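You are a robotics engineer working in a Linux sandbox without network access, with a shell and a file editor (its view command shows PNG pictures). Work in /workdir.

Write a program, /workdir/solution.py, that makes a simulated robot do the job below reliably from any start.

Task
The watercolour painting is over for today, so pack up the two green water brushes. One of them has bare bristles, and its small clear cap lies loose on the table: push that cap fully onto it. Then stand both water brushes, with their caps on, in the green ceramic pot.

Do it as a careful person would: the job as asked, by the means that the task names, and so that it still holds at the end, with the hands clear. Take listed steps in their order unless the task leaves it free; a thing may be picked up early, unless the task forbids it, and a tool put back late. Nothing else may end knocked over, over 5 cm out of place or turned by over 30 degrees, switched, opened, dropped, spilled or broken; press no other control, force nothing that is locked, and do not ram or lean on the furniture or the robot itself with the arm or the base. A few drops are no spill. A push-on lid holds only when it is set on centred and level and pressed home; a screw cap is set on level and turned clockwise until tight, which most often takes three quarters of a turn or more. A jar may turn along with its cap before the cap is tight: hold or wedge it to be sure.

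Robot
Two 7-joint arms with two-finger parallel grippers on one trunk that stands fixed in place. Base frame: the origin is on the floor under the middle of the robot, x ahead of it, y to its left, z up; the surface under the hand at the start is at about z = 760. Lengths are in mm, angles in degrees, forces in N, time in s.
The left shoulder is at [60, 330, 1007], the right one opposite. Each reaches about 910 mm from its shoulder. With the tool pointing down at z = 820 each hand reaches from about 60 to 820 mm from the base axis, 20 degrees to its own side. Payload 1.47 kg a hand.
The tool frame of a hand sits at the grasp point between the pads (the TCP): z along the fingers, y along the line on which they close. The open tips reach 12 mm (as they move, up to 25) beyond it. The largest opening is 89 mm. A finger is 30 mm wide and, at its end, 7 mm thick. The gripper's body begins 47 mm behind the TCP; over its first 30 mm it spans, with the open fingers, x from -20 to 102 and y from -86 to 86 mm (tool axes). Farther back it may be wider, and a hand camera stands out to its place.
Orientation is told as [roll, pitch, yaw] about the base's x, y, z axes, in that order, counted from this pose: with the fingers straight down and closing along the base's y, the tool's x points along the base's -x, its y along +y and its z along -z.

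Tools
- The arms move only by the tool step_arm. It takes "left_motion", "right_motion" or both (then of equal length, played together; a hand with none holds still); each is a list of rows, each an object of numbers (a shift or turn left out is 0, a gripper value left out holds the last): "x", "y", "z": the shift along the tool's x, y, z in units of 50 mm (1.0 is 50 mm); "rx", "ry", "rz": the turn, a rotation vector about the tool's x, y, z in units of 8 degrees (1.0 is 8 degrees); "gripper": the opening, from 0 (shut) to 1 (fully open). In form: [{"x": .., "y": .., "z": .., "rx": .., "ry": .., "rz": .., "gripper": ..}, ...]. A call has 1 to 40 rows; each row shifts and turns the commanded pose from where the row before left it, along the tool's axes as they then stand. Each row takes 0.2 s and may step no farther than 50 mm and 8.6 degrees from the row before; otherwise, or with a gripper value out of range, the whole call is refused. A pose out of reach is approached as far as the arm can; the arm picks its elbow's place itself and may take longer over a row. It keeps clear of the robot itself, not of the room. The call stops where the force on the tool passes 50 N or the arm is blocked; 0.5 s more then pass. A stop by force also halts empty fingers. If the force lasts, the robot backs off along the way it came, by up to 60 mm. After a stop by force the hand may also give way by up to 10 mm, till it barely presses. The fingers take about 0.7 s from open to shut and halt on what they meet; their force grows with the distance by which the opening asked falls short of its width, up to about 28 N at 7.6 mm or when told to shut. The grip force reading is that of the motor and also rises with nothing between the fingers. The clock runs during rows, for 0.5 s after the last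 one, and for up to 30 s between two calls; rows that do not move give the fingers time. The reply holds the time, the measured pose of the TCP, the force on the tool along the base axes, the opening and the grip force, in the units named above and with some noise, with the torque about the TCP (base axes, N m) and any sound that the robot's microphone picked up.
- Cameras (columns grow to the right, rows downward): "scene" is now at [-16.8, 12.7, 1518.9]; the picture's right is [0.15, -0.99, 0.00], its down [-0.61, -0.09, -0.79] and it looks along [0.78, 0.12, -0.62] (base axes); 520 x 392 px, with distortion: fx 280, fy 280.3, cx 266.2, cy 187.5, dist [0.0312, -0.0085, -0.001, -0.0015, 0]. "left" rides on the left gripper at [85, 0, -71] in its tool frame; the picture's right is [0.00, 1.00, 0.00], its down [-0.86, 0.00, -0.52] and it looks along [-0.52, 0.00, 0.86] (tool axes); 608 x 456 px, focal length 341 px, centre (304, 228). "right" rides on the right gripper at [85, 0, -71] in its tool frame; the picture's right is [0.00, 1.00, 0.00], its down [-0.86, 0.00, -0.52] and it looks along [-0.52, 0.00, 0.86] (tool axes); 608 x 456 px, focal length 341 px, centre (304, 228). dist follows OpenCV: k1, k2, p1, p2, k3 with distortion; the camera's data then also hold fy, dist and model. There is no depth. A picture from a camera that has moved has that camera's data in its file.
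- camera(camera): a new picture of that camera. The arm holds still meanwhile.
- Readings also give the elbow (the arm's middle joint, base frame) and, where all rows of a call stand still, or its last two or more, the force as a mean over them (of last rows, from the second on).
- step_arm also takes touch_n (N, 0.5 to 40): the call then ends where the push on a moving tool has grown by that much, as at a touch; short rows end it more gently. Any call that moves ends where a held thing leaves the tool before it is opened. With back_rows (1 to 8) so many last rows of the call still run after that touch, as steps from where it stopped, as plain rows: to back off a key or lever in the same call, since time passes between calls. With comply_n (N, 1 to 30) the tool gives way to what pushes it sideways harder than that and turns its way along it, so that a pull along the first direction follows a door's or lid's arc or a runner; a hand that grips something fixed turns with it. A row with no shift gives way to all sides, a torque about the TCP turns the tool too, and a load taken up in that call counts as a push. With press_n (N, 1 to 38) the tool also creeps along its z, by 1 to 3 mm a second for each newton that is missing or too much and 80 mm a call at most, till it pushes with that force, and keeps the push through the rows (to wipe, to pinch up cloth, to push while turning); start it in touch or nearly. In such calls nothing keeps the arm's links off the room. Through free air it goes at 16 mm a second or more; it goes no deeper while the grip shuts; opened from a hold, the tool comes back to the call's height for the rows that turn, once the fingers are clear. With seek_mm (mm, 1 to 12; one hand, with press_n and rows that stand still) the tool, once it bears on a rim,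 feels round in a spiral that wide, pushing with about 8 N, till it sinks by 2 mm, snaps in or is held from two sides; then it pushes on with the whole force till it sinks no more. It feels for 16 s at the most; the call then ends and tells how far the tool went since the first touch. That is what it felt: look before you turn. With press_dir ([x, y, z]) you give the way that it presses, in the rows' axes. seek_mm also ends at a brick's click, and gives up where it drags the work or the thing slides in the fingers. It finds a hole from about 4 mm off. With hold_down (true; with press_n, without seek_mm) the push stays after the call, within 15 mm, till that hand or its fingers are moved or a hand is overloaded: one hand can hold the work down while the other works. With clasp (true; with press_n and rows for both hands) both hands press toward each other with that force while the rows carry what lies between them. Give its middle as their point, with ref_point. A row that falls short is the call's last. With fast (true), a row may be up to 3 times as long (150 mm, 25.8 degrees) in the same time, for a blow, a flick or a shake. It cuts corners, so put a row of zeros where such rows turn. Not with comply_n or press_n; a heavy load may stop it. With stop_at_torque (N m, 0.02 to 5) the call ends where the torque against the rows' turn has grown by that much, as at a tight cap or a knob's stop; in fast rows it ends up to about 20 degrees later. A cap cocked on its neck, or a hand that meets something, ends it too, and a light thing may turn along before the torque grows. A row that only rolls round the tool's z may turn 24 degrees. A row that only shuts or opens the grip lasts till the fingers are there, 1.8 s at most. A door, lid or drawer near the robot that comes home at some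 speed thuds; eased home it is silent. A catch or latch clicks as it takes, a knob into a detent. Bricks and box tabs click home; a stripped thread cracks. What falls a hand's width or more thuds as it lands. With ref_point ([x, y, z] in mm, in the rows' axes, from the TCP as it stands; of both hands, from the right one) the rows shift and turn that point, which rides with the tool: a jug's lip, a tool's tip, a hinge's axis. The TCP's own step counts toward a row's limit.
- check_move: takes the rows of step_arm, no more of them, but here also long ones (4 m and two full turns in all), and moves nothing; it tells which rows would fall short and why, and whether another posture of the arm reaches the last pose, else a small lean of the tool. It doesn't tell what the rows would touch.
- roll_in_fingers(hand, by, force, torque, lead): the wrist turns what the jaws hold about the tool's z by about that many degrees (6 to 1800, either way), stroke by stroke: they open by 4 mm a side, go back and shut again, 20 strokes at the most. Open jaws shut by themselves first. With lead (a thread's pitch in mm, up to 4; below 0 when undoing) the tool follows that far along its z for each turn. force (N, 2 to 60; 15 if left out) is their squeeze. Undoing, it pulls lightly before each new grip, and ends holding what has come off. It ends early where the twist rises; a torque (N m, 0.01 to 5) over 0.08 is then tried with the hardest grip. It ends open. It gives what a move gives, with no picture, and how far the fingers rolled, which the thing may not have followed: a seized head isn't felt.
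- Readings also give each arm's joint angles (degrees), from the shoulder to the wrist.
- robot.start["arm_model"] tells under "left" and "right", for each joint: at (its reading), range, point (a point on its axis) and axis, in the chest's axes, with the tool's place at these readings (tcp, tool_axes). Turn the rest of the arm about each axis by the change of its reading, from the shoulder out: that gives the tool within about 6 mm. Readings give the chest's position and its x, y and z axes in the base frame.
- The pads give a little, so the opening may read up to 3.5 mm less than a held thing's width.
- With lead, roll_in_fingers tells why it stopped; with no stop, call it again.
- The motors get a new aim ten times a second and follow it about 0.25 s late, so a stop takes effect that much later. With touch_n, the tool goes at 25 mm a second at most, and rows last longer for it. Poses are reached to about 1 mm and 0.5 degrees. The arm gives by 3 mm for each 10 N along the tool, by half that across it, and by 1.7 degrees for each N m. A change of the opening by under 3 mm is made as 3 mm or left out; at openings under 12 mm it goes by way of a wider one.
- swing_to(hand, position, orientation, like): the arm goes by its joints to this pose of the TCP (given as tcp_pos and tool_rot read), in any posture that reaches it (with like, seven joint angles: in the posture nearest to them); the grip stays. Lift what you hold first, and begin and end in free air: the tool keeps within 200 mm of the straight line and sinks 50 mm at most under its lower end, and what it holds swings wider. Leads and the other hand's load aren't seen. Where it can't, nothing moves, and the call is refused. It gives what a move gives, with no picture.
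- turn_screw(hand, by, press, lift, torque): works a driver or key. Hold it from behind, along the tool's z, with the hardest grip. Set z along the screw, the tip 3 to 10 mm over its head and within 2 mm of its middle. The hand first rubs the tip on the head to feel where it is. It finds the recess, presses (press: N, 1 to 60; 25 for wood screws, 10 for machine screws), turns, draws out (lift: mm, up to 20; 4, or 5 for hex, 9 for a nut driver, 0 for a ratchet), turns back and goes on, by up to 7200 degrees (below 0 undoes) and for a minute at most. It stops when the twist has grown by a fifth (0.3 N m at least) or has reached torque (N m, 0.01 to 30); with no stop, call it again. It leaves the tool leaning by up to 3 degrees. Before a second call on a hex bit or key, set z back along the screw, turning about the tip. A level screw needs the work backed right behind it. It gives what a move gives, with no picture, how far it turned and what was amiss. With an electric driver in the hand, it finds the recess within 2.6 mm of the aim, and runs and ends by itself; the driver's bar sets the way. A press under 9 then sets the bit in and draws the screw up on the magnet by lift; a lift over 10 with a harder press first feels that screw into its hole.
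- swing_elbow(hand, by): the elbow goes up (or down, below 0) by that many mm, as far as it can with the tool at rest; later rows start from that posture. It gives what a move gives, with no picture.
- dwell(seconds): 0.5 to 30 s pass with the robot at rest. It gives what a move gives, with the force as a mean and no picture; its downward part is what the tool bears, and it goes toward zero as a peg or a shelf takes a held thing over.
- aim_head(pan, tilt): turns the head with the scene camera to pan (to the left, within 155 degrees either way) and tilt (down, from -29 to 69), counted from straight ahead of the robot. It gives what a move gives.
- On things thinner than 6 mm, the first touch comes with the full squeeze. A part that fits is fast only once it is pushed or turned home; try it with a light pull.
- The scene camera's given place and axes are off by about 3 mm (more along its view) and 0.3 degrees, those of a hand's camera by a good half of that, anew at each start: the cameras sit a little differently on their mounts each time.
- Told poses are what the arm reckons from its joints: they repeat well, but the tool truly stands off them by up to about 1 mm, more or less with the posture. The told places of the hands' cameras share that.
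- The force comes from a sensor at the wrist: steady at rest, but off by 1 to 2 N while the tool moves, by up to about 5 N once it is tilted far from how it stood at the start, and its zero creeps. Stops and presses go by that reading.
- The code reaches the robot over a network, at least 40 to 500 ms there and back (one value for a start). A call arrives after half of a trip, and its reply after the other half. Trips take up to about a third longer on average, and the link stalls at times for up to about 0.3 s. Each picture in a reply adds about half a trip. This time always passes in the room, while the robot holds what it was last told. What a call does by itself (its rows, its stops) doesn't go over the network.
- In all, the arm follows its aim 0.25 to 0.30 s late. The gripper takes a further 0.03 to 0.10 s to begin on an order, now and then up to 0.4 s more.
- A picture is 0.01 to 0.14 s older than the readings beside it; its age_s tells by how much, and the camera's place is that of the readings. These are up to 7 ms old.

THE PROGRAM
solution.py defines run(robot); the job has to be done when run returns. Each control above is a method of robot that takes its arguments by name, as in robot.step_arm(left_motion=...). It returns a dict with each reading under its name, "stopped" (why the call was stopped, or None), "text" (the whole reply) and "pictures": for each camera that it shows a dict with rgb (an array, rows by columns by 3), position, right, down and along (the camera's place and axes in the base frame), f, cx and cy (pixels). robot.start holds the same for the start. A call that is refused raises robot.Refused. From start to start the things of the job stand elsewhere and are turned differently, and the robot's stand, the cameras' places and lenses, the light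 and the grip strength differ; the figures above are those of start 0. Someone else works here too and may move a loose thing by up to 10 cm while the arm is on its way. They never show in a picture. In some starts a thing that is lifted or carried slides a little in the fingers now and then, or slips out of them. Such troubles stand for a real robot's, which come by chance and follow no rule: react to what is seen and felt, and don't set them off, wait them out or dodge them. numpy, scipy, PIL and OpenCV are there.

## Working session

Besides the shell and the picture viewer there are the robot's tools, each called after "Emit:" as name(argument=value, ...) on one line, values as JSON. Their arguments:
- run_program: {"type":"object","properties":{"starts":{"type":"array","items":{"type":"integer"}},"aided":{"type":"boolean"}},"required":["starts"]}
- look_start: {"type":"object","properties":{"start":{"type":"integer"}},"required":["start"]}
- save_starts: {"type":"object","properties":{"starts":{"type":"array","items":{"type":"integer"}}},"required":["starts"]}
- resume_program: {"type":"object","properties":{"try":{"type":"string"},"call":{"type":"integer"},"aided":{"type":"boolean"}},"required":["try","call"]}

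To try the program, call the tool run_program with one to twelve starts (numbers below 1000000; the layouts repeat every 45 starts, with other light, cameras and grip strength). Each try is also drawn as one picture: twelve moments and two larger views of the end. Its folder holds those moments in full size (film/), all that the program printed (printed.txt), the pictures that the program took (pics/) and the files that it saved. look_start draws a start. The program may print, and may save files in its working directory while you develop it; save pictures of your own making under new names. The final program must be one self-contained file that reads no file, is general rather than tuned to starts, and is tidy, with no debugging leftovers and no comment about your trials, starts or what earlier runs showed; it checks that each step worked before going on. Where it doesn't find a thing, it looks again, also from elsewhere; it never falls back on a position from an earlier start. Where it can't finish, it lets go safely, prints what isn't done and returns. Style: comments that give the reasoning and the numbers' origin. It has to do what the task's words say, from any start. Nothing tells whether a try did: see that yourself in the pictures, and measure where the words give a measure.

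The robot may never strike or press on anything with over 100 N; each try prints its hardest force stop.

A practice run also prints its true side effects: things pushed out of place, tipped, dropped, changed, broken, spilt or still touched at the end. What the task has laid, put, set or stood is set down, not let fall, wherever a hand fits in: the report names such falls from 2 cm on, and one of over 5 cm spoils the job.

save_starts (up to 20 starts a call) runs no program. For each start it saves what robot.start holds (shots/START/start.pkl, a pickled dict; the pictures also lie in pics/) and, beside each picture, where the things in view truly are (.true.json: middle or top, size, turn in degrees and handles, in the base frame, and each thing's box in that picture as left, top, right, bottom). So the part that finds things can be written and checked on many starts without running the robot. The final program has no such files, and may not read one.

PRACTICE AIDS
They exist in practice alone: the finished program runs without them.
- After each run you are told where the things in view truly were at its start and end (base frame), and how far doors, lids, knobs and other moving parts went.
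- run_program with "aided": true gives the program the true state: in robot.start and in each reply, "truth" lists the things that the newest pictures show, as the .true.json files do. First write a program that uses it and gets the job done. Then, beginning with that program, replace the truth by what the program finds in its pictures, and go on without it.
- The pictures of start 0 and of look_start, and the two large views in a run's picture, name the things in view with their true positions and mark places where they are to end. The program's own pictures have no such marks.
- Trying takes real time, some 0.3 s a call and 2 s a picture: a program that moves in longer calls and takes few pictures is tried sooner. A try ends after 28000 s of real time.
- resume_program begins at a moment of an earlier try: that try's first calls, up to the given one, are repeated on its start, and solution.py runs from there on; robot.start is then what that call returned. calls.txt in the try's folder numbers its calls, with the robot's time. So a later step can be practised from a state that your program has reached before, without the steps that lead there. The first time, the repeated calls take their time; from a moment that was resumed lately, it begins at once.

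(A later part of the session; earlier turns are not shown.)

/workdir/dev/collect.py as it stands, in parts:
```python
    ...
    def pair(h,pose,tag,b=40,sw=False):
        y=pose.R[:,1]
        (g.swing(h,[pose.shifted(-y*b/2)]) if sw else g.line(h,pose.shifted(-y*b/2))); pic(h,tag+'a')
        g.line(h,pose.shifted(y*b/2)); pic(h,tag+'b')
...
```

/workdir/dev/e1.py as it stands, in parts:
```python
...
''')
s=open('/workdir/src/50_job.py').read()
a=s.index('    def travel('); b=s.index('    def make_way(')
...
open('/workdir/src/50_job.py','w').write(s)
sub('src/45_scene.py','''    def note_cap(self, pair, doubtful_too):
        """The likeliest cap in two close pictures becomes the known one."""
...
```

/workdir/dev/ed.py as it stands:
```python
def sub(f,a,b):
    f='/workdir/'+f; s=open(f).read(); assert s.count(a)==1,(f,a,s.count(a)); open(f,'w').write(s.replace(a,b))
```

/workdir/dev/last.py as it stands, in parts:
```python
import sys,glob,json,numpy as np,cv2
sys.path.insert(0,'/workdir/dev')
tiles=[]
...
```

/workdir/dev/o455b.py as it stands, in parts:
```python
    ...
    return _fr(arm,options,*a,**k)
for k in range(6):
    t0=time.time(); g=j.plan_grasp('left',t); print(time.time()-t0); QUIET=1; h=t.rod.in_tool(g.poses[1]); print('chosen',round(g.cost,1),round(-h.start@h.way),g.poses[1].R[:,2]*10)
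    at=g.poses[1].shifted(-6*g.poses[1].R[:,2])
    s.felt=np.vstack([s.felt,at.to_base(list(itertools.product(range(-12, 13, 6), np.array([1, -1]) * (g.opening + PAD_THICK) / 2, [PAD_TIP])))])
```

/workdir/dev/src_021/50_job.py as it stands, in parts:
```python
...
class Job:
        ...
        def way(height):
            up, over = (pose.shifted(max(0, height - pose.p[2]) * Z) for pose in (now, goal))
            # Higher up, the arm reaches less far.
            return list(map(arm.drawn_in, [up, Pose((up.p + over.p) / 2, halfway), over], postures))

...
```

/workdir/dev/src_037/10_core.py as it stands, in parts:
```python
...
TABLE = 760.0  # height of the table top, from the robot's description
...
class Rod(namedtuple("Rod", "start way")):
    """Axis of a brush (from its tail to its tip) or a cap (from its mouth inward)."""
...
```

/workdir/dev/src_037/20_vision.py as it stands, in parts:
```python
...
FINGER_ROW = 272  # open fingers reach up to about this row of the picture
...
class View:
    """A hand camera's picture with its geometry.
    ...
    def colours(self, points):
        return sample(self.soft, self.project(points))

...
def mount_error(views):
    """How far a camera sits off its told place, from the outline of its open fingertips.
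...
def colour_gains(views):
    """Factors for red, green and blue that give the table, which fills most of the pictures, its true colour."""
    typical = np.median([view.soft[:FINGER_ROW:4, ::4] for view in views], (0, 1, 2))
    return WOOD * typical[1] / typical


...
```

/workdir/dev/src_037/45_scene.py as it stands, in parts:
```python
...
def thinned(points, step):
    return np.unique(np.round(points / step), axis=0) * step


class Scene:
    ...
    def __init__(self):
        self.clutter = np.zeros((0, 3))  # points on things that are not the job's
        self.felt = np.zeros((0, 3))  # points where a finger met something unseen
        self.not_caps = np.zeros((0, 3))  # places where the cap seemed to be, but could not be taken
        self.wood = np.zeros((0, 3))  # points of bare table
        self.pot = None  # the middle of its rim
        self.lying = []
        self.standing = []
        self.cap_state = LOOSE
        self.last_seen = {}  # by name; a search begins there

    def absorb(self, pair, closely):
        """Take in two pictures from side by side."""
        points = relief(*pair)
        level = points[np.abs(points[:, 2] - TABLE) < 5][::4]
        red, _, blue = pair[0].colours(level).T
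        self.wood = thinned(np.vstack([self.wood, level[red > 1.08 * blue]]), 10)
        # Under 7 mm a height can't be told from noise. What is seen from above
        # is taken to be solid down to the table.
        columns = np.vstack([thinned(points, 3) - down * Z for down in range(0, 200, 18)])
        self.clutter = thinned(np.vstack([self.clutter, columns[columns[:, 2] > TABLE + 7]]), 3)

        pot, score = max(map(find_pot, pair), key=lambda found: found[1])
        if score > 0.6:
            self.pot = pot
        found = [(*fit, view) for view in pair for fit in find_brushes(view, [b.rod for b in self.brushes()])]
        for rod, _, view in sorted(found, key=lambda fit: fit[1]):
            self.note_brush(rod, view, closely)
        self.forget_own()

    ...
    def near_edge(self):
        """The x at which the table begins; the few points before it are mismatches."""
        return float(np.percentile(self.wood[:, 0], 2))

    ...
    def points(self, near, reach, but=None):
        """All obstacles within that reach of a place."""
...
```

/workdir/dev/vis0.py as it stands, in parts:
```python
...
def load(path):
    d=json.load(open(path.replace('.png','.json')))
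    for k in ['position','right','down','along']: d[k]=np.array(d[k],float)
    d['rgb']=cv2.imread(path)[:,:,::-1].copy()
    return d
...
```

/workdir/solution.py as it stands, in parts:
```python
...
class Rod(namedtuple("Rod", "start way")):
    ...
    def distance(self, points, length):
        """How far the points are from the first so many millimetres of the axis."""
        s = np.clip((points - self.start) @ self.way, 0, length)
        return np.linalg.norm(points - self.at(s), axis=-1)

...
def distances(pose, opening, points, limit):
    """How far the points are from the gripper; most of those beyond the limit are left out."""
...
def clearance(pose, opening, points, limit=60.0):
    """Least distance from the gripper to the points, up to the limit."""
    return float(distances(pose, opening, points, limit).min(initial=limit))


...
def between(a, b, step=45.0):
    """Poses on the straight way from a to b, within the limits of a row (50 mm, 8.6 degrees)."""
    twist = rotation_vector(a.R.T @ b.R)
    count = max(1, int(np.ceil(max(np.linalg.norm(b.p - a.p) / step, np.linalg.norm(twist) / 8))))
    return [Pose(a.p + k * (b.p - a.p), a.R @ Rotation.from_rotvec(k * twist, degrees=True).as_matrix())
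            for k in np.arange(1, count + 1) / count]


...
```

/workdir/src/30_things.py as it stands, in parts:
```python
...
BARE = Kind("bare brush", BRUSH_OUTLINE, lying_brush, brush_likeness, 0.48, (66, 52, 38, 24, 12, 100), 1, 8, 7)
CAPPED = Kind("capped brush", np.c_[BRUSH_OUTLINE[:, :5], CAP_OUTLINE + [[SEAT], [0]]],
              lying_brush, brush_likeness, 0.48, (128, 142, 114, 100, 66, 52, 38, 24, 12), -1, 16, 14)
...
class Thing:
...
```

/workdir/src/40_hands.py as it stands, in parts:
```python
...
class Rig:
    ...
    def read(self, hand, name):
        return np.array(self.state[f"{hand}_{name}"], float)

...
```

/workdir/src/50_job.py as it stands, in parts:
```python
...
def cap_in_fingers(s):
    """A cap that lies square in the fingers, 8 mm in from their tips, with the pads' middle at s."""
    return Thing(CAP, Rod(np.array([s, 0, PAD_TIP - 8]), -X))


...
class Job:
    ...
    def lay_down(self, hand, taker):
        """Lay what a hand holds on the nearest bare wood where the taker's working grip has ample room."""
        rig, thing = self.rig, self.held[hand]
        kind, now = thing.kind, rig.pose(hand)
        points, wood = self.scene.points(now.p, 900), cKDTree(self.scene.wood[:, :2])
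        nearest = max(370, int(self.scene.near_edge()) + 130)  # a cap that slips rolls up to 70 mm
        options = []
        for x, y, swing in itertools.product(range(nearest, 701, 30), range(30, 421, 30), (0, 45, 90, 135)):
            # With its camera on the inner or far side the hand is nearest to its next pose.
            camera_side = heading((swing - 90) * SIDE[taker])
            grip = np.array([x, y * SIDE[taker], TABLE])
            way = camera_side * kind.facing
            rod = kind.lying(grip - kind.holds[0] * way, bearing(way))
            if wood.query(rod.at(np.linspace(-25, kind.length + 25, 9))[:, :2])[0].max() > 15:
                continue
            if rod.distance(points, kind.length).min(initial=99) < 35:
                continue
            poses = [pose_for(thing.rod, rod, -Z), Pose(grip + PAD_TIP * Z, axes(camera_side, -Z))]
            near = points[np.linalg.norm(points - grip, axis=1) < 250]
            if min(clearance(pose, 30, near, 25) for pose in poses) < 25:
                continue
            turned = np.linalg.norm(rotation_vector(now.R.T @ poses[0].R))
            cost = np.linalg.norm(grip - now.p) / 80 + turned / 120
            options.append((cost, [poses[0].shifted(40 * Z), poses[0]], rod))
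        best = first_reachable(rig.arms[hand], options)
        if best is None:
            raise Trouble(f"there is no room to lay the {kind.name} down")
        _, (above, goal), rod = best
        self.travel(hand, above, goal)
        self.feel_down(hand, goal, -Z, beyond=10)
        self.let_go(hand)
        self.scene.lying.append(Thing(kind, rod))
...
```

View /workdir/v.png

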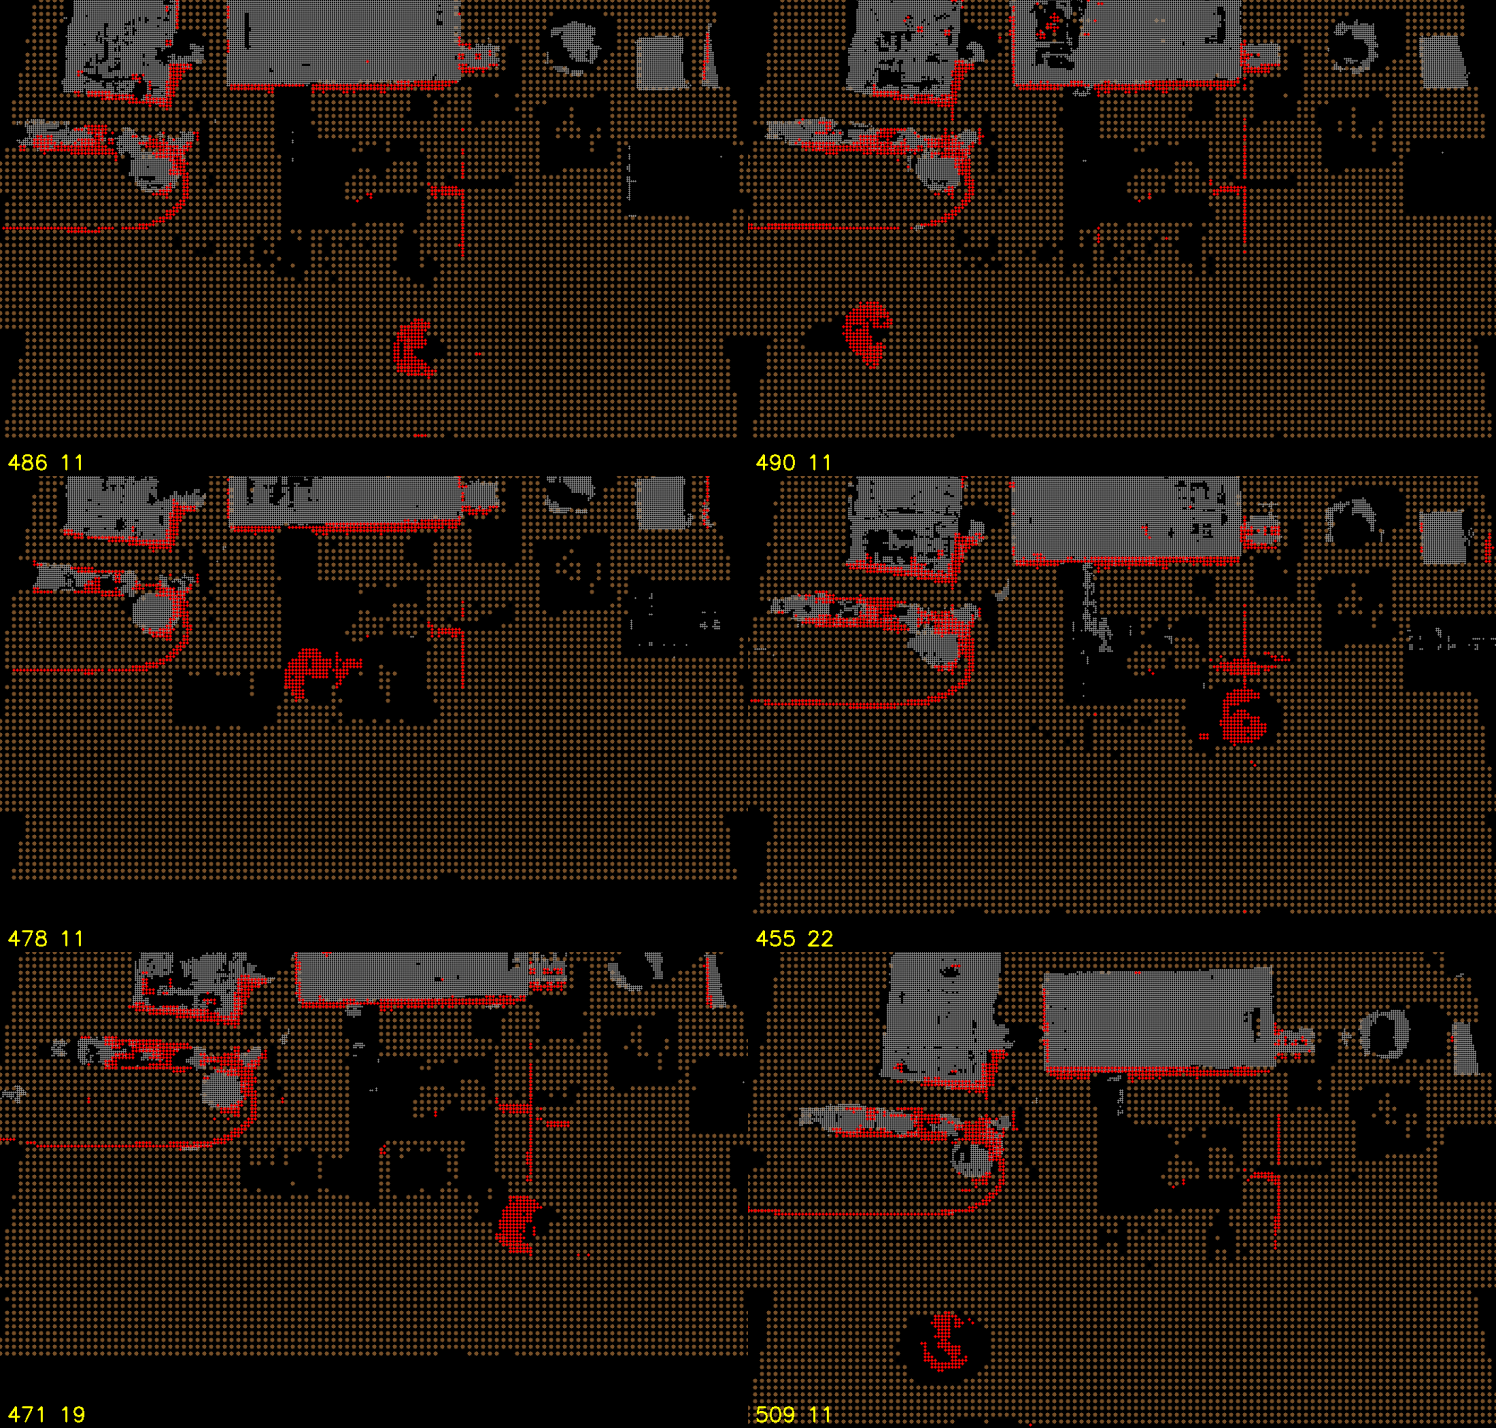

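```bash
cd /workdir; python3 - <<'E'
import sys; sys.path.insert(0,'/workdir/dev')
from ed import sub
sub('src/45_scene.py','''        self.wood = np.zeros((0, 3))  # points of bare table
''','''        self.wood = np.zeros((0, 3))  # points of bare table
        self.black = np.zeros((0, 3))  # black points at its level: a cord, for all that can be told
''')
sub('src/45_scene.py','''        level = points[np.abs(points[:, 2] - TABLE) < 5][::4]
        red, _, blue = pair[0].colours(level).T
        self.wood = thinned(np.vstack([self.wood, level[red > 1.08 * blue]]), 10)
        # Under 7 mm a height can't be told from noise. What is seen from above
        # is taken to be solid down to the table.
''','''        # Under 7 mm a height can't be told from noise, so there the colour has to tell.
        level = points[np.abs(points[:, 2] - TABLE) < 7]
        red, _, blue = pair[0].colours(level).T
        black = red < 0.3 * np.median(pair[0].soft[:FINGER_ROW, :, 0])  # darker than knots and most joints
        self.wood = thinned(np.vstack([self.wood, level[red > 1.08 * blue][::4]]), 10)
        self.black = thinned(np.vstack([self.black, level[black]]), 5)
        # What is seen from above is taken to be solid down to the table.
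''')
sub('src/50_job.py','''        points, wood = self.scene.points(now.p, 900), cKDTree(self.scene.wood[:, :2])
''','''        points, wood = np.vstack([self.scene.points(now.p, 900), self.scene.black]), cKDTree(self.scene.wood[:, :2])
''')
E
awk 'length>120{print FILENAME": "FNR}' src/*.py
cat > dev/olay.py <<'E'
import sys,json,glob,pickle,time
exec(compile(''.join(open(f).read() for f in sorted(glob.glob('/workdir/src/*.py'))),'sol','exec'))
from PIL import Image
np.set_printoptions(suppress=True,precision=1,linewidth=170)
class R: start=pickle.load(open('/workdir/shots/0/start.pkl','rb'))
class Stop(Exception): pass
_fr=first_reachable
def first_reachable(arm,options,*a,**k):
    b=_fr(arm,options,*a,**k); raise Stop(len(options),b and b[2].start[:2],b and b[2].way[:2])
for d in sys.argv[1:]:
    fs=sorted(glob.glob(d+'/pics/*.json'),key=lambda f:int(f.split('/')[-1].split('_')[0]))[3:]
    def pic(f):
        p=json.load(open(f)); p['rgb']=np.array(Image.open(f[:-4]+'png').convert('RGB')); p['hand']='left' if 'left' in f else 'right'; return p
    j=Job(R); s=j.scene; ps=[pic(f) for f in fs]; cal={}
    for h,k in (('left',0),('right',6)):
        vs=[View(p,np.zeros(3),np.ones(3)) for p in ps[k:k+6]]; cal[h]=mount_error(vs),colour_gains(vs)
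    i=n=0
    while i<len(ps)-1 and n<12:
        a,b=ps[i:i+2]; dd=np.array(a['position'])-b['position']
        if a['hand']==b['hand'] and abs(abs(dd[1])-90)<4 and abs(dd[0])<4 and abs(dd[2])<4:
            s.absorb([View(p,*cal[a['hand']]) for p in (a,b)],False); i+=2; n+=1
        else: i+=1
    print(d,'edge',s.near_edge(),len(s.black)); black=s.black
    for hand,thing,p in (('left',cap_in_fingers(15.5),[760,180,830]),('right',Thing(BARE,Rod(np.array([-66,0,20.]),X)),[650,-180,830]),('left',Thing(CAPPED,Rod(np.array([128,0,14.]),-X)),[650,200,830])):
        j.held={'left':None,'right':None}; j.held[hand]=thing; j.rig.state[hand+'_tcp_pos']=p; j.rig.state[hand+'_tool_rot']=[0,0,180]
        for s.black in (black[:0],black):
            try: j.lay_down(hand,hand)
            except Stop as e: print('  ',thing.kind.name,e.args)
E
python3 dev/olay.py runs/040_start4{94,78} runs/037_start4{55,71} runs/040_start509
```

```text
runs/040_start494 edge 340.0 1067
   cap (143, array([695.5,  90. ]), array([-1., -0.]))
   cap (104, array([695.5,  90. ]), array([-1., -0.]))
   bare brush (203, array([ 494., -180.]), array([1., 0.]))
   bare brush (170, array([ 494., -180.]), array([1., 0.]))
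   capped brush (66, array([748., 120.]), array([-1., -0.]))
   capped brush (31, array([748., 120.]), array([-1., -0.]))
runs/040_start478 edge 330.0 971
   cap (171, array([565.5, 240. ]), array([-1., -0.]))
   cap (160, array([565.5, 240. ]), array([-1., -0.]))
   bare brush (281, array([ 514., -180.]), array([1., 0.]))
   bare brush (255, array([ 514., -180.]), array([1., 0.]))
   capped brush (106, array([648., 270.]), array([-1., -0.]))
   capped brush (84, array([618., 240.]), array([-1., -0.]))
runs/037_start455 edge 290.0 1161
   cap (341, array([701., 161.]), array([-0.7, -0.7]))
   cap (283, array([701., 161.]), array([-0.7, -0.7]))
   bare brush (147, array([504., -30.]), array([1., 0.]))
   bare brush (143, array([414., -90.]), array([1., 0.]))
   capped brush (243, array([698., 180.]), array([-1., -0.]))
   capped brush (163, array([698., 180.]), array([-1., -0.]))
runs/037_start471 edge 330.0 1063
   cap (284, array([655.5,  90. ]), array([-1., -0.]))
   cap (247, array([655.5,  90. ]), array([-1., -0.]))
   bare brush (93, array([604., -90.]), array([1., 0.]))
   bare brush (87, array([ 610., -186.]), array([0., 1.]))
   capped brush (176, array([648., 180.]), array([-1., -0.]))
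   capped brush (132, array([640.5, 119.5]), array([-0.7,  0.7]))
runs/040_start509 edge 240.0 1154
   cap (232, array([625.5,  60. ]), array([-1., -0.]))
   cap (167, array([625.5,  60. ]), array([-1., -0.]))
   bare brush (303, array([ 670., -246.]), array([0., 1.]))
   bare brush (239, array([ 670., -186.]), array([0., 1.]))
   capped brush (139, array([648.,  90.]), array([-1., -0.]))
   capped brush (89, array([648.,  90.]), array([-1., -0.]))
```

```bash
cd /workdir; python3 - <<'E'
import sys; sys.path.insert(0,'/workdir/dev')
from ed import sub
sub('src/50_job.py','''        points, wood = np.vstack([self.scene.points(now.p, 900), self.scene.black]), cKDTree(self.scene.wood[:, :2])
''','''        points, wood = self.scene.points(now.p, 900), cKDTree(self.scene.wood[:, :2])
''')
sub('src/50_job.py','''            cost = np.linalg.norm(grip - now.p) / 80 + turned / 120
''','''            by_a_cord = rod.distance(self.scene.black, kind.length).min(initial=99) < 35
            cost = np.linalg.norm(grip - now.p) / 80 + turned / 120 + 4 * by_a_cord
''')
E
python3 dev/olay.py runs/040_start478 runs/037_start471; cat src/*.py > solution.py; python3 -c "import solution; print('ok')"; sed -n '/def plan_grasp/,/def feel_down/p' solution.py
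```

```text
runs/040_start478 edge 330.0 971
   cap (171, array([565.5, 240. ]), array([-1., -0.]))
   cap (171, array([565.5, 240. ]), array([-1., -0.]))
   bare brush (281, array([ 514., -180.]), array([1., 0.]))
   bare brush (281, array([ 514., -180.]), array([1., 0.]))
   capped brush (106, array([648., 270.]), array([-1., -0.]))
   capped brush (106, array([618., 240.]), array([-1., -0.]))
runs/037_start471 edge 330.0 1063
   cap (284, array([655.5,  90. ]), array([-1., -0.]))
   cap (284, array([655.5,  90. ]), array([-1., -0.]))
   bare brush (93, array([604., -90.]), array([1., 0.]))
   bare brush (93, array([ 640., -186.]), array([0., 1.]))
   capped brush (176, array([648., 180.]), array([-1., -0.]))
   capped brush (176, array([640.5, 119.5]), array([-0.7,  0.7]))
ok
    def plan_grasp(self, hand, thing):
        """The working grip if there is room and reach for it, else any that lets the thing be moved, or None."""
        kind, rod = thing.kind, thing.rod
        points = self.scene.points(thing.middle(), 260, but=thing)

        def toll(grasp):
            near = np.concatenate([distances(pose, grasp.opening, points, 12) for pose in between(*grasp.poses, 35)])
            gap, in_the_way = near.min(initial=12), np.sum(near < 1)
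            if in_the_way > 12:  # a few points may be mismatches, but a dozen are a real thing
                return np.inf
            eye = grasp.poses[0].to_base(EYE)
            hidden = Rod(eye, unit(rod.at(grasp.hold) - eye)).distance(points, 140).min(initial=99) < 8
            failures = sum(np.exp(-np.linalg.norm(eye - place) / 30) for place in self.failed_from)
            # Sight and aim together err by up to 2.5 mm; more room than that is only a comfort.
            return (12 - gap) / 5 + 3 * max(0, 3 - gap) + in_the_way / 2 + 5 * hidden + 2.5 * failures

        options = []
        for s, facing, lean, roll in itertools.product(kind.holds, (1, -1), range(-40, 41, 8), range(-14, 15, 7)):
            x = unit(rod.way * [1, 1, 0]) * facing
            R = turn(x, roll) @ turn(np.cross(x, Z), lean) @ axes(x, -Z)
            opening = 2 * kind.radius(s) + 7
            # The fingers pass the rod until their lowest corner meets the table.
            corner = (box_corners(hand_boxes(opening)[:1]) @ R.T)[:, 2].min()
            pose = Pose(rod.at(s) - (TABLE - corner - rod.at(s)[2]) / -R[2, 2] * R[:, 2], R)
            if between_pads(pose, thing):  # a leaning pad has only a corner down, and may miss it
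                proper = (s == kind.holds[0] and facing == kind.facing
                          and abs(lean) <= kind.lean and abs(roll) <= kind.roll)
                cost = abs(lean) / 16 + abs(roll) / 10 + abs(s - kind.holds[0]) / kind.length * 2 + 3 * (not proper)
                options.append(Grasp(cost, [pose.shifted(-70 * R[:, 2]), pose], s, opening, proper, hand))
        return first_reachable(self.rig.arms[hand], options, tries=400, toll=toll)

    def sight(self, hand, thing):
        """Make sure, from right above, that a thing still lies there, and just where."""
        kind = thing.kind
        thing.rod, score = fit_lying(kind.likeness, [self.rig.look(hand)], thing.rod, kind.length / 3, 7, 0.18)
        if score < kind.least:
            raise Trouble(f"the {kind.name} is not at {thing.middle()[:2].round()}")

    def close_on(self, thing, grasp):
        """Go down on a thing by sight and by feel, and shut the fingers."""
        rig, hand, goal = self.rig, grasp.hand, grasp.poses[1]
        held = thing.rod.in_tool(goal)
        for back in (30, 16):
            # The grasp follows the thing as closer pictures place it better.
            self.sight(hand, thing)
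            goal = pose_for(held, thing.rod, goal.R[:, 2])
            above = goal.shifted(-back * goal.R[:, 2])
            if rig.move(hand, above, touch_n=6):
                break
            rig.settle(hand, above)
        else:
            self.feel_down(hand, goal, goal.R[:, 2])
        early = (goal.p - rig.pose(hand).p) @ goal.R[:, 2]
        if early > 4:
            # Something unseen is under a fingertip. If it is as low as a cord, the pads may still reach deep enough.
            tips = [(x, side * (grasp.opening + PAD_THICK) / 2, PAD_TIP) for x in (-12, 0, 12) for side in (1, -1)]
            self.scene.felt = np.vstack([self.scene.felt, rig.pose(hand).to_base(tips)])
            if not between_pads(rig.pose(hand), thing):
                raise Trouble(f"a finger met something {early:.0f} mm above the table")
        rig.move(hand, rig.pose(hand).shifted(0.6 * Z))
        if abs(rig.grip(hand, 0) - 2 * thing.kind.radius(-held.start @ held.way)) > 4:
            raise Trouble(f"the fingers did not close on the {thing.kind.name}")

    def take(self, thing, grasp):
        rig, hand = self.rig, grasp.hand
        self.failed_from.append(grasp.poses[0].to_base(EYE))  # until it has worked
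        self.travel(hand, *grasp.poses)
        rig.grip(hand, grasp.opening)
        try:
            self.close_on(thing, grasp)
        except Trouble:
            self.scene.lose(thing)
            rig.grip(hand, grasp.opening)
            rig.move(hand, grasp.poses[0])
            raise
        self.scene.lying.remove(thing)
        self.held[hand] = Thing(thing.kind, thing.rod.in_tool(rig.pose(hand)))
        rig.settle(hand, rig.pose(hand).shifted(45 * Z), within=2.5)
        self.check_hold(hand)
        self.failed_from.pop()

    def feel_down(self, hand, goal, way, beyond=6):
```

```bash
cd /workdir; python3 - <<'E'
import sys; sys.path.insert(0,'/workdir/dev')
from ed import sub
sub('src/50_job.py','''            near = np.concatenate([distances(pose, grasp.opening, points, 12) for pose in between(*grasp.poses, 35)])
            gap, in_the_way = near.min(initial=12), np.sum(near < 1)
            if in_the_way > 12:  # a few points may be mismatches, but a dozen are a real thing
                return np.inf
''','''            if clearance(grasp.poses[0], grasp.opening, points, 12) < 2:
                return np.inf  # only from there on does the hand go by touch
            near = np.concatenate([distances(pose, grasp.opening, points, 12) for pose in between(*grasp.poses, 35)])
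            gap, in_the_way = near.min(initial=12), np.sum(near < 1)  # a few points may be mere mismatches
''')
E
sed -i 's/list(itertools.product(range(-12, 13, 6)/list(itertools.product(range(-12, 13, 12)/; s/range(6):/range(8):/; s/^    at=g.poses/    j.failed_from.append(g.poses[0].to_base(EYE)); at=g.poses/' dev/o455b.py; python3 dev/o455b.py; cat src/*.py > solution.py; python3 -c "import solution; print('ok')"; awk 'length>120{print FILENAME": "FNR}' src/*.py
```

```text
0.7093484401702881
chosen 1.0 134 [ 2.7 -0.5 -9.6]
6.478820085525513
chosen 6.6 156 [ 5.6  1.  -8.2]
5.769656419754028
chosen 2.4 135 [ 2.3 -2.8 -9.3]
6.101680040359497
chosen 1.4 129 [ 0.5  2.4 -9.7]
6.0695273876190186
chosen 5.0 16 [ 1.4 -0.3 -9.9]
7.046435594558716
chosen 6.8 116 [ 5.6  1.  -8.2]
6.918493270874023
chosen 4.7 53 [ 0.2  1.2 -9.9]
7.750308275222778
chosen 6.6 156 [ 4.8 -3.  -8.2]
ok
```

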